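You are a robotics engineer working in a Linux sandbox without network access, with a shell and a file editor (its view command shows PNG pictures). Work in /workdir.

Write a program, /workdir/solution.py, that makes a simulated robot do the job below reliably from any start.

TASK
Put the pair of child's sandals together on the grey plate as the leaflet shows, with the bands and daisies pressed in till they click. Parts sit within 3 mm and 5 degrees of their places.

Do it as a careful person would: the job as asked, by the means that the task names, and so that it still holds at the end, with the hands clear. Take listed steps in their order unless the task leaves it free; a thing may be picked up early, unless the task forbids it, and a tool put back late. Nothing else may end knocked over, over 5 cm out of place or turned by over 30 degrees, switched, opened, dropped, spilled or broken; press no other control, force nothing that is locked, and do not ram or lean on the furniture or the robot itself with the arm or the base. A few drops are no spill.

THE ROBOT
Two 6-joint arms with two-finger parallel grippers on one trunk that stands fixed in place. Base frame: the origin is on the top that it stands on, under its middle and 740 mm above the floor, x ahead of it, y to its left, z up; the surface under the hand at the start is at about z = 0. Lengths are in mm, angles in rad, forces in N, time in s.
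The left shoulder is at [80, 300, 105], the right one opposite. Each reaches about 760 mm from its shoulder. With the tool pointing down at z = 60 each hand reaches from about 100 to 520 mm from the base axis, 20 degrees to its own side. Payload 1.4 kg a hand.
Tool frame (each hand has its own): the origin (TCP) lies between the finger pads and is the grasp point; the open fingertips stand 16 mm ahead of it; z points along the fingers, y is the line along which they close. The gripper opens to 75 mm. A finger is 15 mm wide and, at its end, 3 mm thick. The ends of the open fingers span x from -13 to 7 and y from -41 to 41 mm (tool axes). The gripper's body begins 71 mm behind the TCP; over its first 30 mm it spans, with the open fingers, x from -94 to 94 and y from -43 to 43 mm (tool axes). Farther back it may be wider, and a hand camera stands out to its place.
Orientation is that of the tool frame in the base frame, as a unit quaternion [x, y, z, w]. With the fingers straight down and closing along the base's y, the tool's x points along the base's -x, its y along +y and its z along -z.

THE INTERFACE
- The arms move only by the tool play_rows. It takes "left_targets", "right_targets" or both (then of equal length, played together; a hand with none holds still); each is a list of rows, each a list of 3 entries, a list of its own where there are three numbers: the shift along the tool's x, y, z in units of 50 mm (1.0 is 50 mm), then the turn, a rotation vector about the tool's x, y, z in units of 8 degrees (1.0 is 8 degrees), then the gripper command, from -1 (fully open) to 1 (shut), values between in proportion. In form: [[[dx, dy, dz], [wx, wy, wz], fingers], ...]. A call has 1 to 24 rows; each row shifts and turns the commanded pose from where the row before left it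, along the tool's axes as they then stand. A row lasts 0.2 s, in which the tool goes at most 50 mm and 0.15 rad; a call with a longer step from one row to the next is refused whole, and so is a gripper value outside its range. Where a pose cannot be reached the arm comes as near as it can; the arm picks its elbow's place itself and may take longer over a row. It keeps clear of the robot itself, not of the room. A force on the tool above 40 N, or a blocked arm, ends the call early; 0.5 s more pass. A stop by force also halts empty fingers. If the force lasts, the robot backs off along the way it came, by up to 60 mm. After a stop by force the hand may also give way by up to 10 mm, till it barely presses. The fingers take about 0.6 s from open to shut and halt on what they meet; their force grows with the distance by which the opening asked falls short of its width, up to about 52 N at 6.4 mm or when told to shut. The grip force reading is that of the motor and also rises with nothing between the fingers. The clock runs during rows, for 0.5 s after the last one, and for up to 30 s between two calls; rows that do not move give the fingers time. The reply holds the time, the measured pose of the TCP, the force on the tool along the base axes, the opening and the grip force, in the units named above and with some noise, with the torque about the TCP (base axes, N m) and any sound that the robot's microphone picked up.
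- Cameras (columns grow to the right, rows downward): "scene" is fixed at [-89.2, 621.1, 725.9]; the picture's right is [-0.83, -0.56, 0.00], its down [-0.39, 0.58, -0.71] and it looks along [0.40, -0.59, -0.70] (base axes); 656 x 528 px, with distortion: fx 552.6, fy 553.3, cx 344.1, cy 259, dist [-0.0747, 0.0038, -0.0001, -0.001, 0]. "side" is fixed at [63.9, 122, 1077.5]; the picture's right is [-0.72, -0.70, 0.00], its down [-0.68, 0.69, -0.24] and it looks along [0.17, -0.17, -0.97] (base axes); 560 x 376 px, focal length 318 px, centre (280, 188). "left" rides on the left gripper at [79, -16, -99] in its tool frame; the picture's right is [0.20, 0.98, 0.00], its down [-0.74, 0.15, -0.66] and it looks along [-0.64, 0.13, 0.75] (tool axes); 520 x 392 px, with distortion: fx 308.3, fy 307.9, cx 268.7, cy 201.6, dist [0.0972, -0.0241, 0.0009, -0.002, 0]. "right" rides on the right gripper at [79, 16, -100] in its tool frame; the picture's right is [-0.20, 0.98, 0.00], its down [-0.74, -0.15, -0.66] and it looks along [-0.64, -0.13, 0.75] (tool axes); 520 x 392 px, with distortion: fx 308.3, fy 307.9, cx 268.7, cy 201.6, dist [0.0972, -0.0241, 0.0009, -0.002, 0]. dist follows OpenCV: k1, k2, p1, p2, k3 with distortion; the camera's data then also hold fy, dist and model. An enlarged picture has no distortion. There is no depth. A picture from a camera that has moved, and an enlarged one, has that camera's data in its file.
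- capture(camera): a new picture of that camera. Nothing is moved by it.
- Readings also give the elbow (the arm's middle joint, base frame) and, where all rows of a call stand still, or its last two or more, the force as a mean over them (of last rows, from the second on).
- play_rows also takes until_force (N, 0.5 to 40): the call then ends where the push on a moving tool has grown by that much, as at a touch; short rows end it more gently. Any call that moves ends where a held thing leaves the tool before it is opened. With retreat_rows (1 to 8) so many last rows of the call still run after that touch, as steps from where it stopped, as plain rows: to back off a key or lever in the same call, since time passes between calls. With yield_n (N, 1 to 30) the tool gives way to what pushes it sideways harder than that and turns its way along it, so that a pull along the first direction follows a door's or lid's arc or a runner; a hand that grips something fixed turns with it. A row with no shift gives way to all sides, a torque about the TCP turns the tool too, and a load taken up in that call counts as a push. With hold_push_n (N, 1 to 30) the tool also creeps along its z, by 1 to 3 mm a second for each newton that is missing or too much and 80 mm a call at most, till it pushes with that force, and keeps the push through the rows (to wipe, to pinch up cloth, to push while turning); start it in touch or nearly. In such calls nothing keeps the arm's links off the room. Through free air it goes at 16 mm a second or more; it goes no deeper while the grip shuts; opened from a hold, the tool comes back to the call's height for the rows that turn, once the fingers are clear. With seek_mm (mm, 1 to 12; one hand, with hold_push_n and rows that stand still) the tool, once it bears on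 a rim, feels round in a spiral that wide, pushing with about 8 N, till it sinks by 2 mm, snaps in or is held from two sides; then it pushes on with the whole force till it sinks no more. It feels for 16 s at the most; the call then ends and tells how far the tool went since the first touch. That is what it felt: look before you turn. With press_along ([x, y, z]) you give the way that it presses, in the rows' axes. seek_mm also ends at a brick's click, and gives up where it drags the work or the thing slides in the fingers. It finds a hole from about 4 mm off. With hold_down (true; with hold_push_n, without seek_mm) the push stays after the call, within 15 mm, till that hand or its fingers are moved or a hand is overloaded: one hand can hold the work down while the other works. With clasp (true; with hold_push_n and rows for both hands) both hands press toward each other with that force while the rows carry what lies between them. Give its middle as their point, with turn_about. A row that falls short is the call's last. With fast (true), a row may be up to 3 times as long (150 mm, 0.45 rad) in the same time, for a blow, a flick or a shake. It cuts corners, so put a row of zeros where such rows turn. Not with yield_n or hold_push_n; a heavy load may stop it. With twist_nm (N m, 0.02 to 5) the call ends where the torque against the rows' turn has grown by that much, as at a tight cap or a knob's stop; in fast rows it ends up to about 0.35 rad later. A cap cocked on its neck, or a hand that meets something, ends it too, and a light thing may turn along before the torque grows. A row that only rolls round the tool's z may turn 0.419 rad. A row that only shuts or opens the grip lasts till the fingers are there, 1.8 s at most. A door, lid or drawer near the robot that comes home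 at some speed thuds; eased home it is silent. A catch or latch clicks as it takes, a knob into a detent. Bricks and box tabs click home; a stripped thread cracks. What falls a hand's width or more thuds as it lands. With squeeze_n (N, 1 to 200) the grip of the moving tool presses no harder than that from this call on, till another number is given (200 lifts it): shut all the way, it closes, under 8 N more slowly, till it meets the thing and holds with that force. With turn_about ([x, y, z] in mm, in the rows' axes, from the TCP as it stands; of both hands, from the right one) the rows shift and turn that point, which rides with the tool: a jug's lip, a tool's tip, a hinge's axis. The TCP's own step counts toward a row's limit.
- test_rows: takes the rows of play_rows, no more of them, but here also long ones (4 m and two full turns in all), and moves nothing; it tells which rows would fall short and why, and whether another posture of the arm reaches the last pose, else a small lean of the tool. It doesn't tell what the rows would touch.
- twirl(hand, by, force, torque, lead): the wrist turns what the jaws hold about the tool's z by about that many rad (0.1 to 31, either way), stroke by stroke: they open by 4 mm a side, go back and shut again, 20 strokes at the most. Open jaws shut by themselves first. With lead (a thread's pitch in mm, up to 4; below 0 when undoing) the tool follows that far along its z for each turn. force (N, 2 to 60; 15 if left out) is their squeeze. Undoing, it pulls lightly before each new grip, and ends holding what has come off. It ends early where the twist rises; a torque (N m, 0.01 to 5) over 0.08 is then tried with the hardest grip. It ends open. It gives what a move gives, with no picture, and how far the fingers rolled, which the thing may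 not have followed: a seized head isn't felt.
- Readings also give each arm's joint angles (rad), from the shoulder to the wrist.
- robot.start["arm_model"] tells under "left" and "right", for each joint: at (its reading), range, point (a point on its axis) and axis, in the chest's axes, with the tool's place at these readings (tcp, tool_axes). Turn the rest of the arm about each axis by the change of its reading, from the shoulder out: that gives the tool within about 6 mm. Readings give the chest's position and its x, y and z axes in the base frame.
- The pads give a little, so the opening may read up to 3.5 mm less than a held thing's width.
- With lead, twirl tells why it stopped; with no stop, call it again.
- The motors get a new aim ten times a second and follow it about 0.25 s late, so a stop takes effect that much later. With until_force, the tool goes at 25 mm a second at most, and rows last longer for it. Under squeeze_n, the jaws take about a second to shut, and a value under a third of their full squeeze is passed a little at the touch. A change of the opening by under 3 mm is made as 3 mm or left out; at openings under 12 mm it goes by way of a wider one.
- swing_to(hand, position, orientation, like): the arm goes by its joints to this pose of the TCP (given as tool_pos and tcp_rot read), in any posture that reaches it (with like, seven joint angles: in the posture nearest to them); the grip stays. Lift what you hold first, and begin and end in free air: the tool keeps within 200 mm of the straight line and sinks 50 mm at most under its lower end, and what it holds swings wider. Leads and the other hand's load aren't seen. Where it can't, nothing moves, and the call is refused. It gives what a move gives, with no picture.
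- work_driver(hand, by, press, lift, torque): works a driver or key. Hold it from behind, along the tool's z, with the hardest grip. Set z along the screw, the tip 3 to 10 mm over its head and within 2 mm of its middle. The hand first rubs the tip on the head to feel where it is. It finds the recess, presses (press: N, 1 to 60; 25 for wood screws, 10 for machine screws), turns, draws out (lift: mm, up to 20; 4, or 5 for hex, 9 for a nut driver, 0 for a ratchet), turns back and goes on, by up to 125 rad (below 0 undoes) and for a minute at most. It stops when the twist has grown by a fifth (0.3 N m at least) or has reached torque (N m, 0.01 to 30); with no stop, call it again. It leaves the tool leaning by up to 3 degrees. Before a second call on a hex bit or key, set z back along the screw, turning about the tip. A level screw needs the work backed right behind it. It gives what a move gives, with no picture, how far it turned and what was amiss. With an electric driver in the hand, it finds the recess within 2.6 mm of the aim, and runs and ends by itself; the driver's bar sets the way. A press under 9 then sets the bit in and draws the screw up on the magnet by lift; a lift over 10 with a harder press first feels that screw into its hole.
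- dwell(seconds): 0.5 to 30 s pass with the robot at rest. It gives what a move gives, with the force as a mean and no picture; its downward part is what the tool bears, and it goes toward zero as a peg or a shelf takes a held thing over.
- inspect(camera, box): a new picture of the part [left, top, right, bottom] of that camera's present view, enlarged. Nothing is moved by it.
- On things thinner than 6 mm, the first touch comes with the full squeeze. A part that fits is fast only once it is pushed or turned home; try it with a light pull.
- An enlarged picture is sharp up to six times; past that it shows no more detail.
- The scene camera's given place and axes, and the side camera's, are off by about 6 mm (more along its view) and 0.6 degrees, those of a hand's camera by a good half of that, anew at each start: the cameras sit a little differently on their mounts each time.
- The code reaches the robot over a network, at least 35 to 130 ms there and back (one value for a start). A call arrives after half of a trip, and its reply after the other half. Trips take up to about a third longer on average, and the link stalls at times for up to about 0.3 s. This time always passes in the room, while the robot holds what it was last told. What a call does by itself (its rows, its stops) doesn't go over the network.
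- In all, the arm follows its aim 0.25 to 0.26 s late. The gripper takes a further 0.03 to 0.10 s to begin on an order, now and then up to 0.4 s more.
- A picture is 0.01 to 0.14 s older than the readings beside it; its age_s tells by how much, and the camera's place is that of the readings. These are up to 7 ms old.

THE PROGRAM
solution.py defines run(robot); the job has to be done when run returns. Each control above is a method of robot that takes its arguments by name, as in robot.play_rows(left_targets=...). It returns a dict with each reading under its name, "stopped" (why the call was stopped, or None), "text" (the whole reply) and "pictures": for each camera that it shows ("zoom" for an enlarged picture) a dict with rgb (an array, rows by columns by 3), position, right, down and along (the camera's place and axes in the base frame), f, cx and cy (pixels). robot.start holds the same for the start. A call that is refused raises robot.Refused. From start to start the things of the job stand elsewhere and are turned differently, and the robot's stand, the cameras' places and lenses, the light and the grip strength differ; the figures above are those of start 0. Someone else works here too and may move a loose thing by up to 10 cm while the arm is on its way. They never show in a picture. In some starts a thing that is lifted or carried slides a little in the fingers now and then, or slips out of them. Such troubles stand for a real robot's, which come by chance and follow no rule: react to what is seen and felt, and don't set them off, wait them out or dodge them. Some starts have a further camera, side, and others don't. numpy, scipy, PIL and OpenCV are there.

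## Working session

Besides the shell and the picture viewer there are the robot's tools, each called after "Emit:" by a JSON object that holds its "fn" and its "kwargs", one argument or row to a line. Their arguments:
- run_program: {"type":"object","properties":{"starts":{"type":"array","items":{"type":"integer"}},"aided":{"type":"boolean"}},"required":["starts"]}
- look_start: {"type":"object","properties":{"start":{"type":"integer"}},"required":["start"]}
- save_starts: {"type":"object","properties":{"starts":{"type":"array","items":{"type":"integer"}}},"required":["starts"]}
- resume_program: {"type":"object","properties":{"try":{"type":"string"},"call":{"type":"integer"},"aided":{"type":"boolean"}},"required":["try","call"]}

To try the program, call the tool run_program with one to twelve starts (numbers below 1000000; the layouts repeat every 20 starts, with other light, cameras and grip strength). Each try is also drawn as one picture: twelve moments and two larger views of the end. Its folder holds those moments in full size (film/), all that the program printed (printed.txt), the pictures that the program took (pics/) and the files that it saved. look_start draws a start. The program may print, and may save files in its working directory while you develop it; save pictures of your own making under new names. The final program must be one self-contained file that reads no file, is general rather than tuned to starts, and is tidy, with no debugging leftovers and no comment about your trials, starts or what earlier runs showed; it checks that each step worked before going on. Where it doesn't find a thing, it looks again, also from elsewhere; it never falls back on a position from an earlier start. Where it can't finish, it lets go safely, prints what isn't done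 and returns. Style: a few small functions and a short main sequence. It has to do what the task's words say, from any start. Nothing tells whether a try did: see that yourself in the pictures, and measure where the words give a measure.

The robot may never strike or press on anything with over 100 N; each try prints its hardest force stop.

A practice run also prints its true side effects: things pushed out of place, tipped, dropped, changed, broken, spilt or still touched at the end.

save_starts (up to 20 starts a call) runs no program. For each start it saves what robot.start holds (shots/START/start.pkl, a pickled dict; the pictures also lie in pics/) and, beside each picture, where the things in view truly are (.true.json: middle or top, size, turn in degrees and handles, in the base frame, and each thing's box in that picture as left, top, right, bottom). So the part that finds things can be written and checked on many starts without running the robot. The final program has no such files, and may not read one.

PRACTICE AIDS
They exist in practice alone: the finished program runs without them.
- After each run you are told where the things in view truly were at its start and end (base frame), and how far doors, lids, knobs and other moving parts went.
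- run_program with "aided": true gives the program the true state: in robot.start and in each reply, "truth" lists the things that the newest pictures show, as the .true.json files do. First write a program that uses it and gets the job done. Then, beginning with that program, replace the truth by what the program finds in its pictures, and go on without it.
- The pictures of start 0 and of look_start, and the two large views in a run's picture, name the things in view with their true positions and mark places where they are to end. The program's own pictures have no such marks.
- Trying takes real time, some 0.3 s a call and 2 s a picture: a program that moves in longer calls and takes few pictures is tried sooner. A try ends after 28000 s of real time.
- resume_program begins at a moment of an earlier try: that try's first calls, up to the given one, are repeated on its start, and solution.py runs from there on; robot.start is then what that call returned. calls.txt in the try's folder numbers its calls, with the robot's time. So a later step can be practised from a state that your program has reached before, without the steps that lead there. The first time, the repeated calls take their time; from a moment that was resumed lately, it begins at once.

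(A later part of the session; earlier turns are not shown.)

Emit:
{"fn": "run_program", "kwargs": {
  "starts": [2,3,4,5],
  "aided": true
}}

```text
start 2: the program ran to its end; ended at 924 s after 855 calls; force stops 0; side effects: none; picture: runs/033_start2/film.png
truly, at the start (base frame, mm): sandal assembly plate middle [252.0, 9.0, 8.0], turned -89.0 degrees; left sandal tread middle [255.0, 208.0, 29.0], turned -3.0 degrees; left cork platform middle [260.0, 308.0, 23.0], turned -3.0 degrees; left footbed middle [265.0, 408.0, 19.0], turned -3.0 degrees; right sandal tread middle [316.0, -103.0, 28.0], turned 7.0 degrees; right cork platform middle [273.0, -257.0, 23.0], turned 0.0 degrees; right footbed middle [273.0, -357.0, 19.0], turned 0.0 degrees; instep band middle [452.0, 440.0, 14.0], turned -135.0 degrees; middle band middle [494.0, 277.0, 8.0], turned -147.0 degrees; left toe band middle [438.0, 305.0, 31.0], turned -3.0 degrees; daisy stud middle [419.0, 392.0, 15.0], turned 42.0 degrees; instep band middle [503.0, -331.0, 9.0], turned -171.0 degrees; middle band middle [494.0, -439.0, 8.0], turned -53.0 degrees; right toe band middle [451.0, -263.0, 31.0], turned 0.0 degrees; daisy stud middle [409.0, -235.0, 15.0], turned 159.0 degrees; left sandal parts board middle [302.0, 307.0, 11.0], turned -93.0 degrees
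truly, at the end (base frame, mm): sandal assembly plate middle [252.0, 9.0, 8.0], turned -89.0 degrees; left sandal tread middle [251.0, 60.0, 21.0], turned 1.0 degrees; left cork platform middle [251.0, 60.0, 21.0], turned 1.0 degrees; left footbed middle [251.0, 60.0, 31.0], turned 1.0 degrees; right sandal tread middle [253.0, -41.0, 21.0], turned 0.0 degrees; right cork platform middle [254.0, -41.0, 21.0], turned 0.0 degrees; right footbed middle [254.0, -41.0, 31.0], turned 0.0 degrees; instep band middle [244.0, 63.0, 51.0], turned -179.0 degrees; middle band middle [284.0, 60.0, 43.0], turned -180.0 degrees; left toe band middle [323.0, 58.0, 42.0], turned -179.0 degrees; daisy stud middle [323.0, 58.0, 64.0], turned 92.0 degrees; instep band middle [247.0, -45.0, 51.0], turned 0.0 degrees; middle band middle [287.0, -41.0, 43.0], turned -180.0 degrees; right toe band middle [326.0, -39.0, 42.0], turned -180.0 degrees; daisy stud middle [326.0, -39.0, 64.0], turned -91.0 degrees; left sandal parts board middle [302.0, 307.0, 11.0], turned -93.0 degrees
786]  refine 132 daisy 0.79/134 [0.2, -0.2, 0.3, -0.1, -0.2, 0.0] | footbed 0.84/47 [0.1, -0.2, -0.2, 0.0, -0.0, -0.1] | instep 0.00/0  | middle 0.96/174  | toe 1.00/130 
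[786]    miss [-0.2  0.1  1.  -0.1  0.5  0.3] 0.2
[787] HEARD snap
[787] press 20 stopped in row 9  snap
[792]  refine 133 daisy 0.96/248 [0.1, 0.3, 1.1, 0.8, 0.1, 0.4] | footbed 0.86/51 [-0.1, 0.0, 0.6, 0.1, -0.1, -0.2] | instep 0.00/0  | middle 0.97/185  | toe 0.98/163 
[792]    miss [ 0.1 -0.1 -0.2  0.1 -0.1  0.7] 0.1
== checkpoint 790 (13, 'daisy', 'right') t=845
[792] pick daisy right right [0. 0. 3.] 22.9 tilt 2.0 at [ 402. -236.   14.   -2.   -2.  129.]
[798]  refine 134 daisy 0.00/0 [0.0, 0.0, 0.0, 0.0, 0.0, 0.0]
[798]  refine 135 daisy 0.01/1 [-1.0, 0.3, -0.1, 0.0, -0.0, 0.1]
[801] TROUBLE it is not where it should be None
[811] pick daisy right right [0. 0. 3.] 22.9 tilt 8.0 at [ 339. -215.   12.   11.   27.  102.]
[815]  refine 136 daisy 0.88/115 [-1.4, -0.3, 2.9, -1.3, -0.1, -1.4]
[818]  refine 137 daisy 0.88/117 [-1.1, 0.8, -0.8, -0.4, 0.2, -0.0]
[820] closed in [ 0.07  0.76 -1.26 -0.07 -0.12  0.06] None
[822] grip right width 23.3 for 22.9 force 28.5
[825]  refine 138 daisy 0.86/77 [1.0, 1.3, 1.1, 9.2, 2.5, 0.7]
[832]  refine 139 daisy 0.82/147 [-0.1, 1.9, -0.5, -0.6, -0.2, -0.2] | footbed 0.68/19 [-0.0, 0.2, -0.5, -0.0, 0.2, 0.5] | instep 0.13/2  | middle 0.86/101  | toe 0.99/151 
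[832]    miss [ 1.2  1.3 29.5  1.4  0.2 -1.5] 1.9
[836]  refine 140 daisy 0.82/147 [-0.7, 1.1, 0.2, 0.3, 0.1, 0.3] | footbed 1.00/51 [0.1, -0.2, -0.5, 0.1, -0.1, -0.1] | instep 0.00/0  | middle 0.83/109  | toe 0.99/128 
[836]    miss [ 0.3 -0.8 15.7 -0.  -0.3  0.4] 0.9
[840]  refine 141 daisy 0.83/147 [0.5, -0.6, -0.1, -0.1, -0.0, -0.0] | footbed 0.67/35 [-0.2, 0.0, 0.2, -0.1, -0.1, -0.0] | instep 0.00/0  | middle 0.88/108  | toe 0.97/99 
[840]    miss [-0.9  0.6  8.9  0.  -0.1  0. ] 1.1
[843] in stopped in row 3  None
[843]    miss [-0.5 -1.1  0.6 -0.6  0.2  0. ] 1.3
[845]  refine 142 daisy 0.82/146 [0.4, -0.1, 0.1, -0.0, 0.0, -0.1] | footbed 0.53/37 [0.3, 0.1, -0.1, -0.0, 0.0, 0.1] | instep 0.00/0  | middle 0.93/115  | toe 0.99/91 
[845]    miss [-0.6 -0.9  0.8 -0.6  0.3 -0.2] 1.1
[846] HEARD snap
[846] press 20 stopped in row 9  snap
[851]  refine 143 daisy 0.95/247 [-0.0, 0.3, 0.7, -0.9, 0.8, 0.2] | footbed 0.96/70 [0.5, 0.4, 0.4, -0.0, 0.1, 0.4] | instep 0.00/0  | middle 0.86/156  | toe 0.99/93 
[851]    miss [-0.1 -0.4 -0.2  0.3 -0.5 -0.7] 0.4
== checkpoint 849 end t=914
clicks 8 troubles 1

start 3: the program ran to its end; ended at 960 s after 928 calls; force stops 0; side effects: none; picture: runs/033_start3/film.png
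truly, at the start (base frame, mm): sandal assembly plate middle [311.0, 77.0, 8.0], turned -87.0 degrees; left sandal tread middle [235.0, 227.0, 25.0], turned -17.0 degrees; left cork platform middle [323.0, 357.0, 23.0], turned 0.0 degrees; left footbed middle [323.0, 457.0, 19.0], turned 0.0 degrees; right sandal tread middle [282.0, -75.0, 27.0], turned 18.0 degrees; right cork platform middle [321.0, -207.0, 23.0], turned 0.0 degrees; right footbed middle [321.0, -307.0, 19.0], turned 0.0 degrees; instep band middle [533.0, 436.0, 13.0], turned -152.0 degrees; middle band middle [501.0, 253.0, 32.0], turned 0.0 degrees; left toe band middle [507.0, 352.0, 20.0], turned -77.0 degrees; daisy stud middle [450.0, 308.0, 21.0], turned -90.0 degrees; instep band middle [520.0, -395.0, 8.0], turned 123.0 degrees; middle band middle [499.0, -102.0, 32.0], turned 0.0 degrees; right toe band middle [499.0, -212.0, 31.0], turned 0.0 degrees; daisy stud middle [455.0, -248.0, 15.0], turned 154.0 degrees; left sandal parts board middle [365.0, 358.0, 11.0], turned -90.0 degrees
truly, at the end (base frame, mm): sandal assembly plate middle [311.0, 77.0, 8.0], turned -87.0 degrees; left sandal tread middle [308.0, 128.0, 21.0], turned 3.0 degrees; left cork platform middle [307.0, 128.0, 21.0], turned 4.0 degrees; left footbed middle [307.0, 128.0, 31.0], turned 4.0 degrees; right sandal tread middle [314.0, 28.0, 21.0], turned 3.0 degrees; right cork platform middle [315.0, 29.0, 21.0], turned 3.0 degrees; right footbed middle [314.0, 28.0, 31.0], turned 3.0 degrees; instep band middle [301.0, 131.0, 51.0], turned -176.0 degrees; middle band middle [341.0, 130.0, 43.0], turned -176.0 degrees; left toe band middle [380.0, 130.0, 42.0], turned 4.0 degrees; daisy stud middle [380.0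, 130.0, 64.0], turned 34.0 degrees; instep band middle [308.0, 25.0, 51.0], turned 3.0 degrees; middle band middle [348.0, 30.0, 43.0], turned 3.0 degrees; right toe band middle [387.0, 34.0, 42.0], turned 3.0 degrees; daisy stud middle [387.0, 34.0, 64.0], turned -148.0 degrees; left sandal parts board middle [365.0, 358.0, 11.0], turned -90.0 degrees
0. -243.   13.    0.   -1.    4.]
[868]  refine 142 daisy 0.98/124 [-1.9, -2.2, 1.6, 0.1, 1.2, 0.1]
[871]  refine 143 daisy 0.98/125 [0.5, 0.1, -0.3, 0.1, -0.0, -0.2]
[873] closed in [-0.04  0.12  0.13  0.16  0.01 -0.15] None
[875] grip right width 23.4 for 22.9 force 25.7
[878]  refine 144 daisy 0.88/76 [0.4, 1.4, 0.2, 6.8, 4.7, 0.3]
[885]  refine 145 daisy 0.77/131 [-1.1, 2.6, -1.2, -0.1, -0.1, -0.2] | footbed 0.93/27 [0.0, 1.0, 1.1, -0.4, -0.1, -0.3] | instep 0.00/0  | middle 1.00/166  | toe 0.92/162 
[885]    miss [-1.  -1.4 25.   0.3 -0.7  0.1] 1.6
[889]  refine 146 daisy 0.77/129 [0.1, -0.4, 1.0, -0.3, 0.0, -0.2] | footbed 0.66/33 [-1.4, 0.9, 0.1, -0.4, 0.1, -0.1] | instep 0.00/0  | middle 0.98/171  | toe 0.97/149 
[889]    miss [-0.1 -1.9 17.   0.2 -0.2  0. ] 1.9
[893]  refine 147 daisy 0.80/135 [0.4, 0.0, -0.4, 0.3, -0.2, 0.1] | footbed 0.69/37 [0.5, 0.4, 0.6, -0.1, -0.0, 0.1] | instep 0.00/0  | middle 1.00/221  | toe 0.96/107 
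[893]    miss [ 0.2  1.4 10.   0.2 -0.6  0.1] 1.5
[895]    miss [ 1.  -0.6  9.5 -0.2 -0.3  0.1] 1.2
[897]    miss [ 1.3  0.9  9.4  0.  -0.3 -0.2] 1.6
[899]    miss [ 0.8  1.9 10.   0.1  0.   0.1] 2.1
[902] in stopped in row 3  None
[902]    miss [ 1.   1.1  4.8 -0.3 -0.7  0.3] 1.5
[904]  refine 148 daisy 0.79/132 [-0.2, 0.0, 0.1, -0.1, -0.1, -0.1] | footbed 0.78/64 [0.2, -0.1, 0.0, 0.1, -0.0, 0.0] | instep 0.00/0  | middle 0.99/219  | toe 0.97/98 
[904]    miss [ 1.   1.5  4.9 -0.5 -0.6  0.2] 1.8
[908]  refine 149 daisy 0.76/129 [-0.7, 0.9, 0.0, -0.0, 0.0, -0.0] | footbed 0.65/33 [-0.1, -0.1, -0.2, -0.0, 0.0, -0.0] | instep 0.00/0  | middle 1.00/205  | toe 0.96/147 
[908]    miss [ 0.8  1.5 16.6 -0.4 -0.1 -0.1] 1.7
[912]  refine 150 daisy 0.77/130 [-0.3, 0.6, 0.1, 0.2, -0.1, 0.1] | footbed 0.75/55 [0.1, 0.3, 0.2, 0.0, 0.1, 0.1] | instep 0.00/0  | middle 1.00/216  | toe 0.96/103 
[912]    miss [-0.4  0.5  9.5 -0.2  0.  -0.1] 0.6
[916] in None None
[916]    miss [-0.4  0.2  0.4 -0.2 -0.1  0.1] 0.4
[918]  refine 151 daisy 0.80/134 [0.0, 0.3, 0.3, 0.0, 0.0, 0.0] | footbed 0.77/66 [-0.3, -0.2, 0.0, 0.1, 0.0, -0.0] | instep 0.25/1  | middle 0.97/211  | toe 0.95/90 
[918]    miss [ 0.3  0.2  0.8 -0.2 -0.   0.1] 0.4
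[919] HEARD snap
[919] press 20 stopped in row 14 snap
[924]  refine 152 daisy 0.90/231 [-0.1, -0.5, 0.6, -0.4, 0.8, 0.1] | footbed 0.79/72 [0.6, 0.2, 0.4, 0.0, -0.1, 0.1] | instep 0.00/0  | middle 1.00/226  | toe 0.97/116 
[924]    miss [ 0.1  0.1 -0.2  0.2 -0.  -0. ] 0.2
== checkpoint 922 end t=951
clicks 8 troubles 0

start 4: the program ran to its end; ended at 950 s after 873 calls; force stops 0; side effects: none; picture: runs/033_start4/film.png
truly, at the start (base frame, mm): sandal assembly plate middle [280.0, -25.0, 8.0], turned -90.0 degrees; left sandal tread middle [205.0, 102.0, 25.0], turned 149.0 degrees; left cork platform middle [273.0, 251.0, 23.0], turned 0.0 degrees; left footbed middle [274.0, 351.0, 19.0], turned 0.0 degrees; right sandal tread middle [304.0, -161.0, 26.0], turned 173.0 degrees; right cork platform middle [273.0, -307.0, 23.0], turned 0.0 degrees; right footbed middle [273.0, -407.0, 19.0], turned 0.0 degrees; instep band middle [480.0, 411.0, 8.0], turned 42.0 degrees; middle band middle [451.0, 145.0, 32.0], turned 0.0 degrees; left toe band middle [451.0, 255.0, 31.0], turned 0.0 degrees; daisy stud middle [388.0, 167.0, 15.0], turned 93.0 degrees; instep band middle [451.0, -418.0, 40.0], turned 0.0 degrees; middle band middle [451.0, -203.0, 32.0], turned 0.0 degrees; right toe band middle [412.0, -328.0, 16.0], turned -64.0 degrees; daisy stud middle [409.0, -443.0, 15.0], turned -144.0 degrees; right sandal parts board middle [315.0, -308.0, 11.0], turned -90.0 degrees
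truly, at the end (base frame, mm): sandal assembly plate middle [280.0, -25.0, 8.0], turned -90.0 degrees; left sandal tread middle [282.0, 25.0, 21.0], turned 0.0 degrees; left cork platform middle [282.0, 24.0, 21.0], turned 0.0 degrees; left footbed middle [282.0, 24.0, 31.0], turned 0.0 degrees; right sandal tread middle [280.0, -76.0, 21.0], turned 0.0 degrees; right cork platform middle [281.0, -76.0, 21.0], turned 0.0 degrees; right footbed middle [281.0, -76.0, 31.0], turned 0.0 degrees; instep band middle [276.0, 28.0, 51.0], turned 179.0 degrees; middle band middle [316.0, 24.0, 43.0], turned 0.0 degrees; left toe band middle [354.0, 22.0, 42.0], turned 0.0 degrees; daisy stud middle [354.0, 22.0, 64.0], turned 151.0 degrees; instep band middle [274.0, -80.0, 51.0], turned 0.0 degrees; middle band middle [314.0, -76.0, 43.0], turned -179.0 degrees; right toe band middle [353.0, -74.0, 42.0], turned 1.0 degrees; daisy stud middle [353.0, -74.0, 64.0], turned 91.0 degrees; duster middle [214.0, 505.0, 19.0], its own corners [[283.0, 550.0, 1.0], [262.0, 476.0, 18.0], [124.0, 454.0, 1.0], [127.0, 536.0, 11.0]], 24% lying open
11  | toe 0.93/157 
[811]    miss [-0.6 -0.1  9.1 -0.1  0.2  0.2] 0.6
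[815] in None None
[815]    miss [ 0.1 -0.4 -0.1  0.  -0.2  0. ] 0.4
[817]  refine 137 daisy 0.91/92 [0.1, 0.1, 0.2, 0.4, -0.2, 0.4] | footbed 0.47/18 [-0.5, -0.3, -0.3, -0.1, 0.0, 0.0] | instep 0.75/6  | middle 0.97/129  | toe 0.95/135 
[817]    miss [0.2 0.2 0.6 0.5 0.1 0.4] 0.3
[818] HEARD snap
[819] press 20 None None
[824]  refine 138 daisy 0.09/23 [-0.5, 1.2, 1.1, -0.1, -1.3, -1.9] | footbed 0.62/41 [0.2, 0.4, 0.6, -0.0, -0.1, -0.1] | instep 0.71/5  | middle 0.97/171  | toe 0.72/163 
[824]  refine 139 daisy 0.17/44 [-0.2, 0.2, 0.3, 1.5, 0.7, 0.3] | footbed 0.59/36 [-0.0, 0.1, 0.2, -0.0, -0.0, -0.0] | instep 0.75/6  | middle 0.98/173  | toe 0.94/135 
[824] TROUBLE it is not where it should be None
== checkpoint 822 (13, 'daisy', 'right') t=880
[824] pick daisy right right [0. 0. 3.] 22.9 tilt 2.0 at [ 412. -439.   14.   -1.   -1.   66.]
[831]  refine 140 daisy 1.00/115 [-0.2, 0.4, 1.3, -0.1, 1.8, -0.2]
[834]  refine 141 daisy 0.94/112 [0.6, 1.6, -0.8, -0.2, 0.1, 0.3]
[836] closed in [ 0.53  0.08  0.34  0.04  0.01 -0.12] None
[838] grip right width 22.7 for 22.9 force 27.7
[841]  refine 142 daisy 0.88/71 [0.5, 0.0, 0.4, 0.0, -1.0, 0.2]
[849]  refine 143 daisy 0.77/78 [-1.3, 1.4, -1.4, 0.7, 0.3, 0.2] | footbed 0.81/13 [2.1, -0.3, -0.4, 0.1, 0.0, 0.8] | instep 0.68/23  | middle 0.94/128  | toe 1.00/175 
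[849]    miss [-0.6 -2.4 30.   0.5  0.5 -1.3] 2.4
[853]  refine 144 daisy 0.75/79 [-0.8, 1.2, -0.1, 0.2, 0.1, -0.1] | footbed 1.00/10 [-0.5, 1.2, -0.1, 0.0, -0.0, -0.1] | instep 0.60/15  | middle 0.96/155  | toe 1.00/169 
[853]    miss [-0.3  0.8 15.6 -0.2 -0.1 -0. ] 0.9
[857]  refine 145 daisy 0.81/79 [-0.1, 0.1, -0.1, 0.0, 0.1, 0.1] | footbed 0.90/9 [-0.3, 0.5, 0.4, -0.1, 0.0, 0.0] | instep 0.93/13  | middle 0.92/163  | toe 0.99/156 
[857]    miss [-0.2  0.5  9.1 -0.   0.3  0.1] 0.6
[861] in None None
[861]    miss [ 1.5  0.  -0.9  0.2 -0.3  0.1] 1.6
[863]  refine 146 daisy 0.74/74 [-0.2, 0.6, 0.5, 0.1, -0.2, -0.2] | footbed 1.00/12 [0.6, -0.5, -0.6, 0.0, 0.0, -0.1] | instep 1.00/12  | middle 0.95/174  | toe 0.97/134 
[863]    miss [ 0.   0.1  0.2  0.4 -0.4  0. ] 0.2
[864] HEARD snap
[864] press 20 stopped in row 15 snap
[869]  refine 147 daisy 0.93/237 [-1.1, 1.2, 2.7, -0.6, 2.1, 0.5] | footbed 0.78/14 [-0.6, 0.7, 0.9, -0.0, 0.0, 0.1] | instep 1.00/12  | middle 0.94/161  | toe 0.97/145 
[869]    miss [ 0.1  0.  -0.3 -0.1 -0.5  0.8] 0.1
== checkpoint 867 end t=938
clicks 8 troubles 1

start 5: the program ran to its end; ended at 1030 s after 955 calls; force stops 1, the hardest at 40 N; side effects: none; picture: runs/033_start5/film.png
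truly, at the start (base frame, mm): sandal assembly plate middle [267.0, -71.0, 8.0], turned -89.0 degrees; left sandal tread middle [188.0, 54.0, 25.0], turned 35.0 degrees; left cork platform middle [257.0, 211.0, 23.0], turned 1.0 degrees; left footbed middle [256.0, 311.0, 19.0], turned 1.0 degrees; right sandal tread middle [296.0, -215.0, 25.0], turned 7.0 degrees; right cork platform middle [274.0, -365.0, 23.0], turned 1.0 degrees; right footbed middle [275.0, -465.0, 19.0], turned 1.0 degrees; instep band middle [407.0, 365.0, 13.0], turned -132.0 degrees; middle band middle [436.0, 109.0, 32.0], turned 1.0 degrees; left toe band middle [545.0, 198.0, 8.0], turned 82.0 degrees; daisy stud middle [348.0, 69.0, 15.0], turned -19.0 degrees; instep band middle [463.0, -466.0, 20.0], turned -19.0 degrees; middle band middle [450.0, -258.0, 32.0], turned 1.0 degrees; right toe band middle [453.0, -415.0, 15.0], turned -40.0 degrees; daisy stud middle [394.0, -294.0, 15.0], turned 7.0 degrees; right sandal parts board middle [316.0, -365.0, 11.0], turned -89.0 degrees
truly, at the end (base frame, mm): sandal assembly plate middle [267.0, -72.0, 8.0], turned -89.0 degrees; left sandal tread middle [268.0, -23.0, 21.0], turned 1.0 degrees; left cork platform middle [268.0, -24.0, 21.0], turned 1.0 degrees; left footbed middle [267.0, -24.0, 31.0], turned 1.0 degrees; right sandal tread middle [268.0, -121.0, 21.0], turned 0.0 degrees; right cork platform middle [268.0, -121.0, 21.0], turned 0.0 degrees; right footbed middle [268.0, -121.0, 31.0], turned 0.0 degrees; instep band middle [261.0, -21.0, 51.0], turned -179.0 degrees; middle band middle [301.0, -23.0, 43.0], turned 1.0 degrees; left toe band middle [340.0, -24.0, 42.0], turned 1.0 degrees; daisy stud middle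 [340.0, -24.0, 64.0], turned 152.0 degrees; instep band middle [262.0, -125.0, 52.0], turned -179.0 degrees; middle band middle [302.0, -121.0, 43.0], turned -180.0 degrees; right toe band middle [340.0, -119.0, 42.0], turned 1.0 degrees; daisy stud middle [340.0, -119.0, 64.0], turned 30.0 degrees; duster middle [214.0, 455.0, 19.0], its own corners [[283.0, 500.0, 1.0], [262.0, 426.0, 18.0], [124.0, 404.0, 1.0], [127.0, 486.0, 11.0]], 24% lying open
.4, 0.6, -0.0, 0.1, 0.1] | footbed 0.88/36 [0.4, 0.3, -0.7, 0.0, 0.0, 0.0] | instep 0.00/0  | middle 1.00/111  | toe 0.99/154 
[899]    miss [-0.2  0.3 10.7  0.1 -0.4  0.1] 0.4
[902] in stopped in row 3  None
[902]    miss [-0.3 -0.6  1.5 -0.2  0.6  0.1] 0.7
[904]  refine 150 daisy 0.84/109 [0.3, -0.1, 0.1, 0.0, 0.0, -0.2] | footbed 0.78/32 [-0.5, -0.0, -0.3, 0.0, -0.0, -0.1] | instep 0.00/0  | middle 0.98/111  | toe 0.98/119 
[904]    miss [-0.   0.1  1.8 -0.2  0.6 -0. ] 0.1
[905] HEARD snap
[905] press 20 stopped in row 11 snap
[910]  refine 151 daisy 0.93/228 [1.3, -0.7, 0.3, -1.3, 0.4, -0.1] | footbed 0.83/45 [0.1, 0.3, 0.6, 0.0, -0.0, 0.0] | instep 0.00/0  | middle 1.00/125  | toe 0.98/141 
[910]    miss [ 0.3 -0.  -0.  -0.6  0.1 -0.1] 0.3
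== checkpoint 908 (13, 'daisy', 'right') t=982
[910] pick daisy right right [0. 0. 3.] 22.9 tilt 1.0 at [ 386. -295.   14.   -0.   -1.  -23.]
[916]  refine 152 daisy 0.99/116 [-0.5, 1.1, 2.0, -0.2, 0.6, -0.0]
[919]  refine 153 daisy 0.97/115 [-0.7, 0.0, -0.6, -0.1, 0.2, -0.2]
[921] closed in [-1.17  0.48  1.17 -0.19 -0.19  0.1 ] None
[923] grip right width 22.8 for 22.9 force 29.1
[926]  refine 154 daisy 0.72/60 [0.8, -0.5, -0.1, -0.4, 0.4, 0.1]
[932]  refine 155 daisy 0.85/112 [0.4, -0.4, -1.9, -0.5, -0.5, 0.1] | footbed 0.96/24 [0.6, 3.5, 0.0, -0.5, -0.2, -0.8] | instep 0.00/0  | middle 0.99/80  | toe 0.99/206 
[932]    miss [ 0.7 -6.4 26.4 -0.3 -0.3  1.5] 6.5
[936]  refine 156 daisy 0.86/107 [0.2, -0.6, 0.2, -0.1, 0.0, -0.1] | footbed 0.97/28 [0.3, 0.2, -0.3, -0.1, 0.0, -0.0] | instep 0.00/0  | middle 0.99/107  | toe 1.00/165 
[936]    miss [ 0.6 -1.1 15.6 -0.2  0.  -0.1] 1.3
[940]  refine 157 daisy 0.87/111 [0.0, 0.3, 0.2, -0.1, -0.0, -0.1] | footbed 0.91/29 [-0.5, 0.2, -0.4, -0.0, 0.1, -0.0] | instep 0.00/0  | middle 0.99/104  | toe 0.99/168 
[940]    miss [ 0.1  1.  10.3 -0.2 -0.2 -0.1] 1.0
[943] in stopped in row 3  None
[943]    miss [-0.1  0.7  1.3  0.3 -0.   0. ] 0.7
[945]  refine 158 daisy 0.83/106 [-0.2, 0.1, -0.0, 0.3, 0.2, -0.0] | footbed 0.91/32 [-0.2, 0.1, -0.2, 0.1, -0.1, 0.4] | instep 0.00/0  | middle 0.98/111  | toe 0.99/155 
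[945]    miss [-0.3  0.3  1.4  0.5  0.2 -0.3] 0.5
[946] HEARD snap
[946] press 20 stopped in row 9  snap
[951]  refine 159 daisy 0.93/230 [-0.0, -0.1, 0.6, -1.1, -0.2, -0.1] | footbed 0.93/39 [-0.2, -0.1, 0.4, -0.1, -0.1, 0.1] | instep 0.00/0  | middle 1.00/117  | toe 0.99/171 
[951]    miss [ 0.1 -0.1 -0.3 -0.3  0.1 -0.3] 0.2
== checkpoint 949 end t=1022
clicks 8 troubles 0
```

```bash
cd /workdir; ls runs | tail -6; for s in 2 3 4 5; do echo "== $s"; grep -n -E "TROUBLE|HEARD|put down|hand over|way |GAVE|Trace" runs/033_start$s/printed.txt | cut -c1-150; done
```

```text
031_start1
032_start0
033_start2
033_start3
033_start4
033_start5
== 2
30:[148] way right 2
101:[294] way left 2
137:[363] way left 2
138:[366] way right 2
144:[377] hand over [  0.02 -10.65  43.9 ] 16.0 [ 259.   18.  125.  -41.  -58. -131.]
145:[379] way right 2
177:[442] HEARD snap
183:[452] way left 2
189:[463] hand over [ 0.02 10.65 43.9 ] 16.0 [322.   6. 131.  29. -71.  63.]
190:[465] way left 2
210:[511] HEARD snap
216:[521] way left 2
222:[532] hand over [ 0.   0.  30.8] 16.0 [ 370.  -68.  127.   30.    2. -113.]
223:[534] way left 2
243:[580] HEARD snap
249:[590] way right 2
255:[601] hand over [  0.04 -10.52  29.72] 16.0 [ 357.   -9.  143.  -75.  -29. -105.]
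256:[603] way right 2
277:[649] HEARD snap
304:[698] HEARD snap
329:[745] HEARD snap
350:[787] HEARD snap
358:[801] TROUBLE it is not where it should be None
375:[846] HEARD snap
== 3
63:[212] way left 2
150:[391] way left 2
156:[402] hand over [ -0.02 -10.65  43.9 ] 16.0 [312.  -3. 148.  -7. -81.  47.]
157:[404] way left 2
163:[428] way left None
180:[455] HEARD snap
186:[465] way right 2
192:[476] hand over [  0.02 -10.65  43.9 ] 16.0 [ 254.   16.  135.  -14.  -33. -129.]
193:[478] way right 2
216:[529] HEARD snap
227:[554] way right 2
242:[574] HEARD snap
267:[621] HEARD snap
278:[642] hand over [  3.03 -23.35  15.63] 16.0 [380.  48. 206. -97.  39. 101.]
284:[662] hand over [-1.14  8.8  20.98] 16.0 [ 261.  -82.  157.   25.  -91. -144.]
285:[664] way left 2
291:[688] way left 2
292:[691] way right 2
307:[711] HEARD snap
358:[802] HEARD snap
387:[857] HEARD snap
419:[919] HEARD snap
== 4
27:[147] way right 2
124:[334] way left 2
144:[375] way right 2
164:[416] way right 2
193:[459] HEARD snap
204:[480] hand over [ 0.   0.  45.8] 16.0 [302.  27. 121.  40. -76. 106.]
205:[482] way left 2
211:[504] way right 2
226:[528] HEARD snap
251:[574] HEARD snap
262:[597] way right 2
298:[653] HEARD snap
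325:[703] HEARD snap
336:[724] hand over [ 0.   0.  21.7] 16.0 [394.   6. 126. -22. -65. -80.]
337:[726] way right 2
343:[748] way left 2
360:[776] HEARD snap
366:[786] way left 2
382:[818] HEARD snap
386:[824] TROUBLE it is not where it should be None
404:[864] HEARD snap
== 5
22:[134] way right 2
102:[296] way left 2
122:[337] way right 2
142:[376] hand over [ -0.02 -10.65  43.9 ] 16.0 [361. -41. 126. -17. -64.  40.]
163:[425] HEARD snap
174:[446] hand over [-0.02 10.65 43.9 ] 16.0 [250.  45. 125. -86. -12. -61.]
175:[448] way right 2
181:[470] way left 2
182:[471] way right None
274:[615] HEARD pop
276:[616] HEARD snap
282:[626] way left 2
302:[662] HEARD snap
324:[707] HEARD snap
336:[728] hand over [-0.   0.  21.7] 16.0 [262.  30. 152.  49. -69.  62.]
337:[730] way left 2
343:[753] way right 2
344:[756] way left 2
360:[779] HEARD snap
366:[786] way left 2
372:[800] hand over [ 0.   0.  21.7] 16.0 [322. -33. 129. -61.  26.  37.]
378:[824] way left 2
401:[861] HEARD snap
407:[872] way right 2
413:[886] way right 2
424:[905] HEARD snap
445:[946] HEARD snap
```

```bash
cd /workdir; grep -n -i -E "force|stop" runs/033_start5/calls.txt | grep -v until_force | cut -c1-260 | head; head -c 600 runs/033_start5/calls.txt; cat mo.py
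```

```text
1 2.2 s play_rows
2 3.1 s play_rows
3 4.5 s play_rows
4 5.2 s play_rows
5 9.7 s play_rows
6 10.5 s play_rows
7 10.5 s capture
8 12.2 s play_rows
9 13.0 s play_rows
10 13.1 s capture
11 15.5 s play_rows
12 16.3 s play_rows
13 16.4 s capture
14 17.8 s play_rows
15 18.6 s play_rows
16 18.7 s capture
17 21.1 s play_rows
18 21.9 s play_rows
19 21.9 s capture
20 24.2 s play_rows
21 25.0 s play_rows
22 25.0 s capture
23 28.1 s play_rows
24 28.9 s play_rows
25 28.9 s capture
26 33.4 s play_rows
27 34.2 s play_rows
28 34.2 s capture
29 35.8 s play_rows
30 36.6 s play_rows
31 36.6 s capture
32 39.5 s plimport cv2,numpy as np,sys
run=sys.argv[1];I=[cv2.imread(f'/workdir/runs/{run}/r{int(n):03d}.jpg') for n in sys.argv[2:]]
T=[]
for n,i in zip(sys.argv[2:],I):
    for k in range(i.shape[1]//520):
        t=i[:,520*k:520*k+520].copy();cv2.putText(t,n,(5,20),0,.7,(0,255,255),2);T.append(t)
c=4 if len(T)>6 else 3 if len(T) in(3,5) else 2
T+=[T[0]*0]*(-len(T)%c)
cv2.imwrite('/workdir/pics/m.png',np.vstack([np.hstack(T[i:i+c]) for i in range(0,len(T),c)]))
```

```bash
cd /workdir; sed -n 165,282p runs/033_start5/printed.txt | cut -c1-170
```

```text
[430]  refine 65 instep 0.90/228 [0.8, -1.5, 0.6, -0.7, 0.2, -0.1] | footbed 0.93/371 [0.4, 0.0, 0.6, 0.1, 0.0, -0.1]
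[430]    miss [ 0.6  0.4  0.2 -0.3 -0.1  0.2] 0.8
== checkpoint 428 (7, 'instep', 'right') t=475
[430] pick instep right right [  0.04 -19.76  38.47] 3.15 tilt 19.0 at [ 454. -484.   18.  -77.  -44.  -59.]
[436]  refine 66 instep 0.78/125 [1.5, -0.0, -2.4, -0.4, -0.1, 0.9]
[439]  refine 67 instep 0.70/107 [1.0, 0.6, 0.4, 0.1, -0.0, 0.1]
[441] closed in [ 0.69  0.98  1.04 -0.18 -0.09  0.01] None
[443] grip right width 4.4 for 3.15 force 30.9
[446]  refine 68 instep 0.84/104 [0.5, -1.6, 10.2, -10.3, -7.6, 1.5]
[446] hand over [-0.02 10.65 43.9 ] 16.0 [250.  45. 125. -86. -12. -61.]
[448] way right 2
[453]  refine 69 instep 0.86/192 [-1.4, -0.1, 1.5, 0.3, 0.3, 0.1]
[457]  refine 70 instep 0.79/175 [0.0, 0.0, -0.2, -0.1, -0.1, 0.0]
[459] closed in [ 0.95  0.26 -0.64 -0.02  0.07  0.31] None
[461] grip left width 15.3 for 16.0 force 30.0
[466]  refine 71 instep 0.81/168 [-0.6, -0.2, -0.1, -0.2, -0.1, -0.3]
[470] way left 2
[471] way right None
[475]  refine 72 instep 0.97/157 [-1.3, -0.9, 1.7, -1.1, 0.1, 0.1] | footbed 1.00/338 [1.5, -1.3, -0.2, -0.2, -0.2, -0.2]
[475]    miss [ 6.3  4.4 42.   1.7 -0.9  0.2] 8.2
[479]  refine 73 instep 0.93/150 [-1.5, -0.5, 0.3, 0.3, 0.0, -0.5] | footbed 0.91/337 [-0.0, 0.1, 0.4, -0.1, 0.0, -0.0]
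[479]    miss [ 2.2 -0.6 22.  -0.3 -0.4 -0.4] 2.6
[483]  refine 74 instep 0.93/148 [-0.0, 0.1, 0.0, -0.1, 0.0, -0.0] | footbed 1.00/357 [-0.1, 0.0, 0.1, -0.1, -0.0, -0.0]
[483]    miss [ 0.   0.1 12.6 -0.1 -0.2 -0.1] 0.1
[485]    miss [-0.6 -1.1 14.5 -0.2  0.2 -0. ] 1.3
[489] in None None
[489]    miss [-0.4 -0.2  8.  -0.   0.1 -0. ] 0.5
[491]  refine 75 instep 0.91/145 [0.5, 0.4, -0.5, 0.2, -0.0, 0.1] | footbed 0.99/373 [-0.3, 0.5, 0.2, 0.1, 0.0, 0.1]
[491]    miss [-1.1 -0.2  7.4 -0.1  0.1  0. ] 1.1
[493] in None None
[493]    miss [ 0.7 -0.6 -0.6 -0.1 -0.1 -0. ] 0.9
[495]  refine 76 instep 0.91/145 [0.5, -0.5, 1.1, -0.1, -0.1, 0.1] | footbed 0.99/349 [-0.5, -0.2, -0.9, 0.0, 0.1, 0.1]
[495]    miss [-0.2 -0.2  1.4  0.   0.1 -0. ] 0.3
[496] press 20 stopped in row 16 None
[498] press 27 None None
[500] press 32 stopped in row 1  None
[504]  refine 77 instep 0.51/79 [-0.2, 2.2, 3.3, 0.4, 0.8, -0.2] | footbed 1.00/317 [1.0, -1.9, 0.2, 0.0, -0.0, -0.0]
[504]  refine 78 instep 0.89/130 [0.1, 0.1, 0.1, -0.1, 0.1, -0.3] | footbed 1.00/324 [-0.1, 0.2, 0.1, 0.0, -0.1, 0.1]
[504]    miss [ 0.9 -1.1 19.7 -8.3 -0.7  0.3] 3.2
[508]  refine 79 instep 0.92/140 [-1.8, -0.9, -0.3, 0.1, 0.2, -0.3] | footbed 0.99/342 [0.0, 0.8, 0.6, -0.1, 0.1, -0.2]
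[508]    miss [ 2.9 -0.1 12.3 -0.5 -0.4  0. ] 3.0
[510]    miss [ 1.  -0.9 12.3 -0.5 -0.3  0.2] 1.5
[512]    miss [-0.2  1.2 15.6  0.1 -0.   0.2] 1.3
[516] in None None
[516]    miss [-0.1 -1.   5.1  0.1 -0.1  0.1] 1.0
[518]  refine 80 instep 0.90/132 [-0.8, -1.0, 0.8, -0.1, -0.1, -0.1] | footbed 0.94/338 [-0.4, -0.2, -0.5, 0.0, 0.0, 0.1]
[518]    miss [ 0.4 -0.2  6.4  0.1  0.  -0.1] 0.4
[520] in None None
[520]    miss [ 1.2  2.2 -0.7  0.4  0.1 -0.4] 2.7
[522]  refine 81 instep 0.92/132 [1.3, 0.9, 1.5, 1.2, 0.0, 0.4] | footbed 0.93/336 [-0.4, -0.4, -0.7, 0.0, -0.0, 0.0]
[522]    miss [-0.5  0.9  1.5 -0.8  0.1 -0.1] 0.9
[524] press 20 None None
[526] press 27 None None
[528] press 32 None None
[532]  refine 82 instep 0.94/135 [-1.8, -1.1, 4.5, 2.5, -0.5, -0.6] | footbed 0.90/333 [0.4, 5.5, -0.2, 0.4, -0.0, 0.4]
[532]    miss [-0.3  0.1  3.  -5.6  0.8  0.2] 1.3
[536]  refine 83 instep 0.88/126 [-0.1, -2.8, -2.4, -0.6, -0.1, 0.1] | footbed 0.46/184 [-0.6, 0.9, 1.4, -0.6, 0.1, 0.5]
[536]    miss [-0.2 -3.   3.9 -3.   0.5  0. ] 3.7
[538]    miss [ 0.1 -7.1 11.7 -1.7 -0.   0.3] 7.5
[540]    miss [-0.3 -6.5 13.2 -1.3 -0.1  0.6] 6.8
[542]    miss [ 0.9 -6.1 12.9 -1.4 -0.3  0.4] 6.4
[546] in None None
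[546]    miss [ 0.  -1.8  5.7 -0.2 -0.3  0. ] 1.9
[548]  refine 84 instep 0.86/126 [-0.4, -0.5, 0.4, -0.5, -0.1, -0.2] | footbed 0.98/387 [0.8, -3.1, -0.7, 0.2, -0.0, -0.7]
[548]    miss [ 0.6 -4.5  6.9  0.5 -0.3  0.5] 4.4
[550] in None None
[550]    miss [ 0.1  2.3 -1.6  0.8 -0.3  0. ] 2.5
[552]  refine 85 instep 0.89/123 [0.6, 1.9, 2.8, -0.4, 0.3, 0.6] | footbed 0.92/345 [0.0, -0.6, -0.4, 0.0, -0.1, -0.0]
[552]    miss [-0.6 -0.2  1.6  1.3 -0.6  0.6] 0.7
[554] press 20 None None
[556] press 27 None None
[558] press 32 None None
[562]  refine 86 instep 0.68/90 [-2.8, 4.8, 4.2, 3.1, 0.1, 0.4] | footbed 0.95/341 [1.8, 1.9, 0.2, 0.2, 0.0, -0.3]
[562]  refine 87 instep 0.97/115 [0.1, 0.3, 0.1, 0.1, 0.0, -0.1] | footbed 0.99/347 [0.0, 0.3, 0.2, 0.1, -0.0, 0.0]
[562]    miss [ -0.    0.8   6.3 -12.2   0.9   0.4] 2.3
[566]  refine 88 instep 0.54/58 [-1.9, -1.1, -0.4, 0.6, -0.1, 0.2] | footbed 0.43/130 [-0.3, -0.8, 1.4, -0.4, -0.2, -0.1]
[566]  refine 89 instep 0.97/112 [0.3, 1.3, -0.3, 0.3, -0.1, 0.4] | footbed 0.57/162 [0.6, -0.1, 0.9, -0.4, -0.1, -0.0]
[566]    miss [-0.4 -4.6  0.9  6.8  0.3 -0.3] 3.3
[568]    miss [  2.1 -12.8   8.4  -2.9  -1.    0.7] 13.6
[570]    miss [ 0.3 -3.7 12.7 -1.  -0.1  0.3] 4.0
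[572]    miss [-0.7 -1.5 13.8 -0.2  0.1  0.2] 1.8
[576] in None None
[576]    miss [ 0.9 -0.5  6.   0.1 -0.1 -0.2] 1.1
[578]  refine 90 instep 0.90/120 [0.5, 0.6, 2.5, 0.6, -0.1, 0.4] | footbed 0.95/356 [0.6, -0.5, -2.1, 0.6, 0.2, -0.4]
[578]    miss [ 0.8 -1.9 11.   0.1  0.2  0.6] 2.1
[582]  refine 91 instep 0.94/126 [-1.9, -1.1, -0.9, -0.1, 0.2, -0.2] | footbed 1.00/354 [0.3, 0.1, 0.3, 0.1, 0.0, 0.1]
[582]    miss [ 0.9 -1.7 21.7  0.4  0.1  0.4] 1.9
[586]  refine 92 instep 0.93/124 [0.3, 0.5, 0.6, 0.2, -0.1, 0.1] | footbed 0.95/338 [-0.3, -0.2, -0.5, -0.0, 0.0, -0.0]
[586]    miss [ 0.2 -1.1 16.7 -0.5  0.1  0.2] 1.2
[590] in None None
[590]    miss [ 2.5  1.8  6.7  0.1 -0.2 -0.4] 3.3
[592]  refine 93 instep 0.95/126 [1.0, 0.6, -0.3, 0.0, -0.0, 0.1] | footbed 0.94/360 [-1.0, -0.2, 0.2, -0.0, 0.0, 0.1]
[592]    miss [ 0.6  1.   6.2  0.1 -0.2 -0.3] 1.3
[594] in None None
[594]    miss [-0.5  2.7 -1.4  0.7  0.3 -0.1] 2.9
[596]  refine 94 instep 0.95/122 [-0.3, 1.8, 2.4, 4.0, 0.3, 0.4] | footbed 0.80/301 [-0.5, -0.4, -0.7, -0.0, -0.1, 0.1]
[596]    miss [-0.6  0.5  1.7 -3.3 -0.1  0.2] 0.7
[600]  refine 95 instep 0.88/113 [-0.2, 0.4, -0.8, 0.1, 0.1, 0.1] | footbed 0.91/336 [0.3, 0.0, 0.8, -0.1, 0.0, -0.0]
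[600]    miss [ 0.4 -0.8 16.2 -4.  -0.4  0.3] 1.7
[604]  refine 96 instep 0.95/124 [-1.6, -1.1, 0.5, 0.0, 0.1, -0.4] | footbed 0.94/346 [0.1, 0.2, -0.0, 0.1, 0.1, -0.1]
[604]    miss [ 2.3 -0.3 14.  -0.3 -0.2 -0.5] 2.6
[608] in None None
[608]    miss [0.5 0.5 6.4 0.1 0.  0.1] 0.8
[610]  refine 97 instep 0.95/121 [-0.2, -0.3, 0.2, -0.0, -0.0, -0.0] | footbed 0.89/345 [-0.1, -0.1, 0.1, 0.0, -0.0, 0.0]
[610]    miss [0.6 0.7 6.6 0.2 0.  0.1] 1.0
[612] in None None
[612]    miss [-0.3  1.3  0.1  0.1  0.1  0.1] 1.4
[614]  refine 98 instep 0.86/107 [0.3, 0.4, 0.9, 0.9, -0.0, 0.2] | footbed 0.78/301 [-0.3, -0.6, -0.6, -0.0, -0.0, 0.1]
[614]    miss [-0.8  0.3  1.5 -0.9  0.1  0.1] 0.8
[615] HEARD pop
[615] press 20 stopped in row 11 pop
[616] HEARD snap
[616] press 27 stopped in row 18 snap
[621]  refine 99 instep 0.93/226 [1.8, 5.3, 3.9, 1.8, -1.0, -1.1] | footbed 0.85/280 [0.1, -1.2, 0.1, -0.0, 0.0, 0.2]
[621]    miss [-0.6 -0.1  1.7  0.2  0.1 -0.3] 0.7
== checkpoint 619 (8, 'middle', 'left') t=666
[621] pick middle left left [ 0.   0.  30.8] 16.0 tilt 16.0 at [430. 107.  22.  -1.  -0.   0.]
[626] way left 2
```

```bash
cd /workdir; ls runs/033_start5 | grep -v -E "^(r|s|cp)[0-9]+" ; sed -n 492,504p runs/033_start5/calls.txt; sed -n 612,622p runs/033_start5/calls.txt; python mo.py 033_start5 76 78 81 82 83 87 89 94 98 99
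```

```text
calls.txt
film
film.png
pics
printed.txt
solution.py
492 544.9 s play_rows
493 545.7 s play_rows
494 545.8 s inspect
495 545.9 s inspect
496 550.0 s play_rows
497 554.4 s play_rows
498 555.2 s play_rows
499 557.4 s play_rows
500 558.2 s play_rows
501 559.6 s play_rows
502 560.4 s play_rows
503 560.5 s inspect
504 560.6 s inspect
612 654.5 s play_rows
613 654.6 s inspect
614 654.7 s inspect
615 657.7 s play_rows
616 661.8 s play_rows
617 663.7 s play_rows
618 664.9 s play_rows
619 665.7 s play_rows
620 665.8 s inspect
621 665.8 s inspect
622 669.9 s play_rows
```

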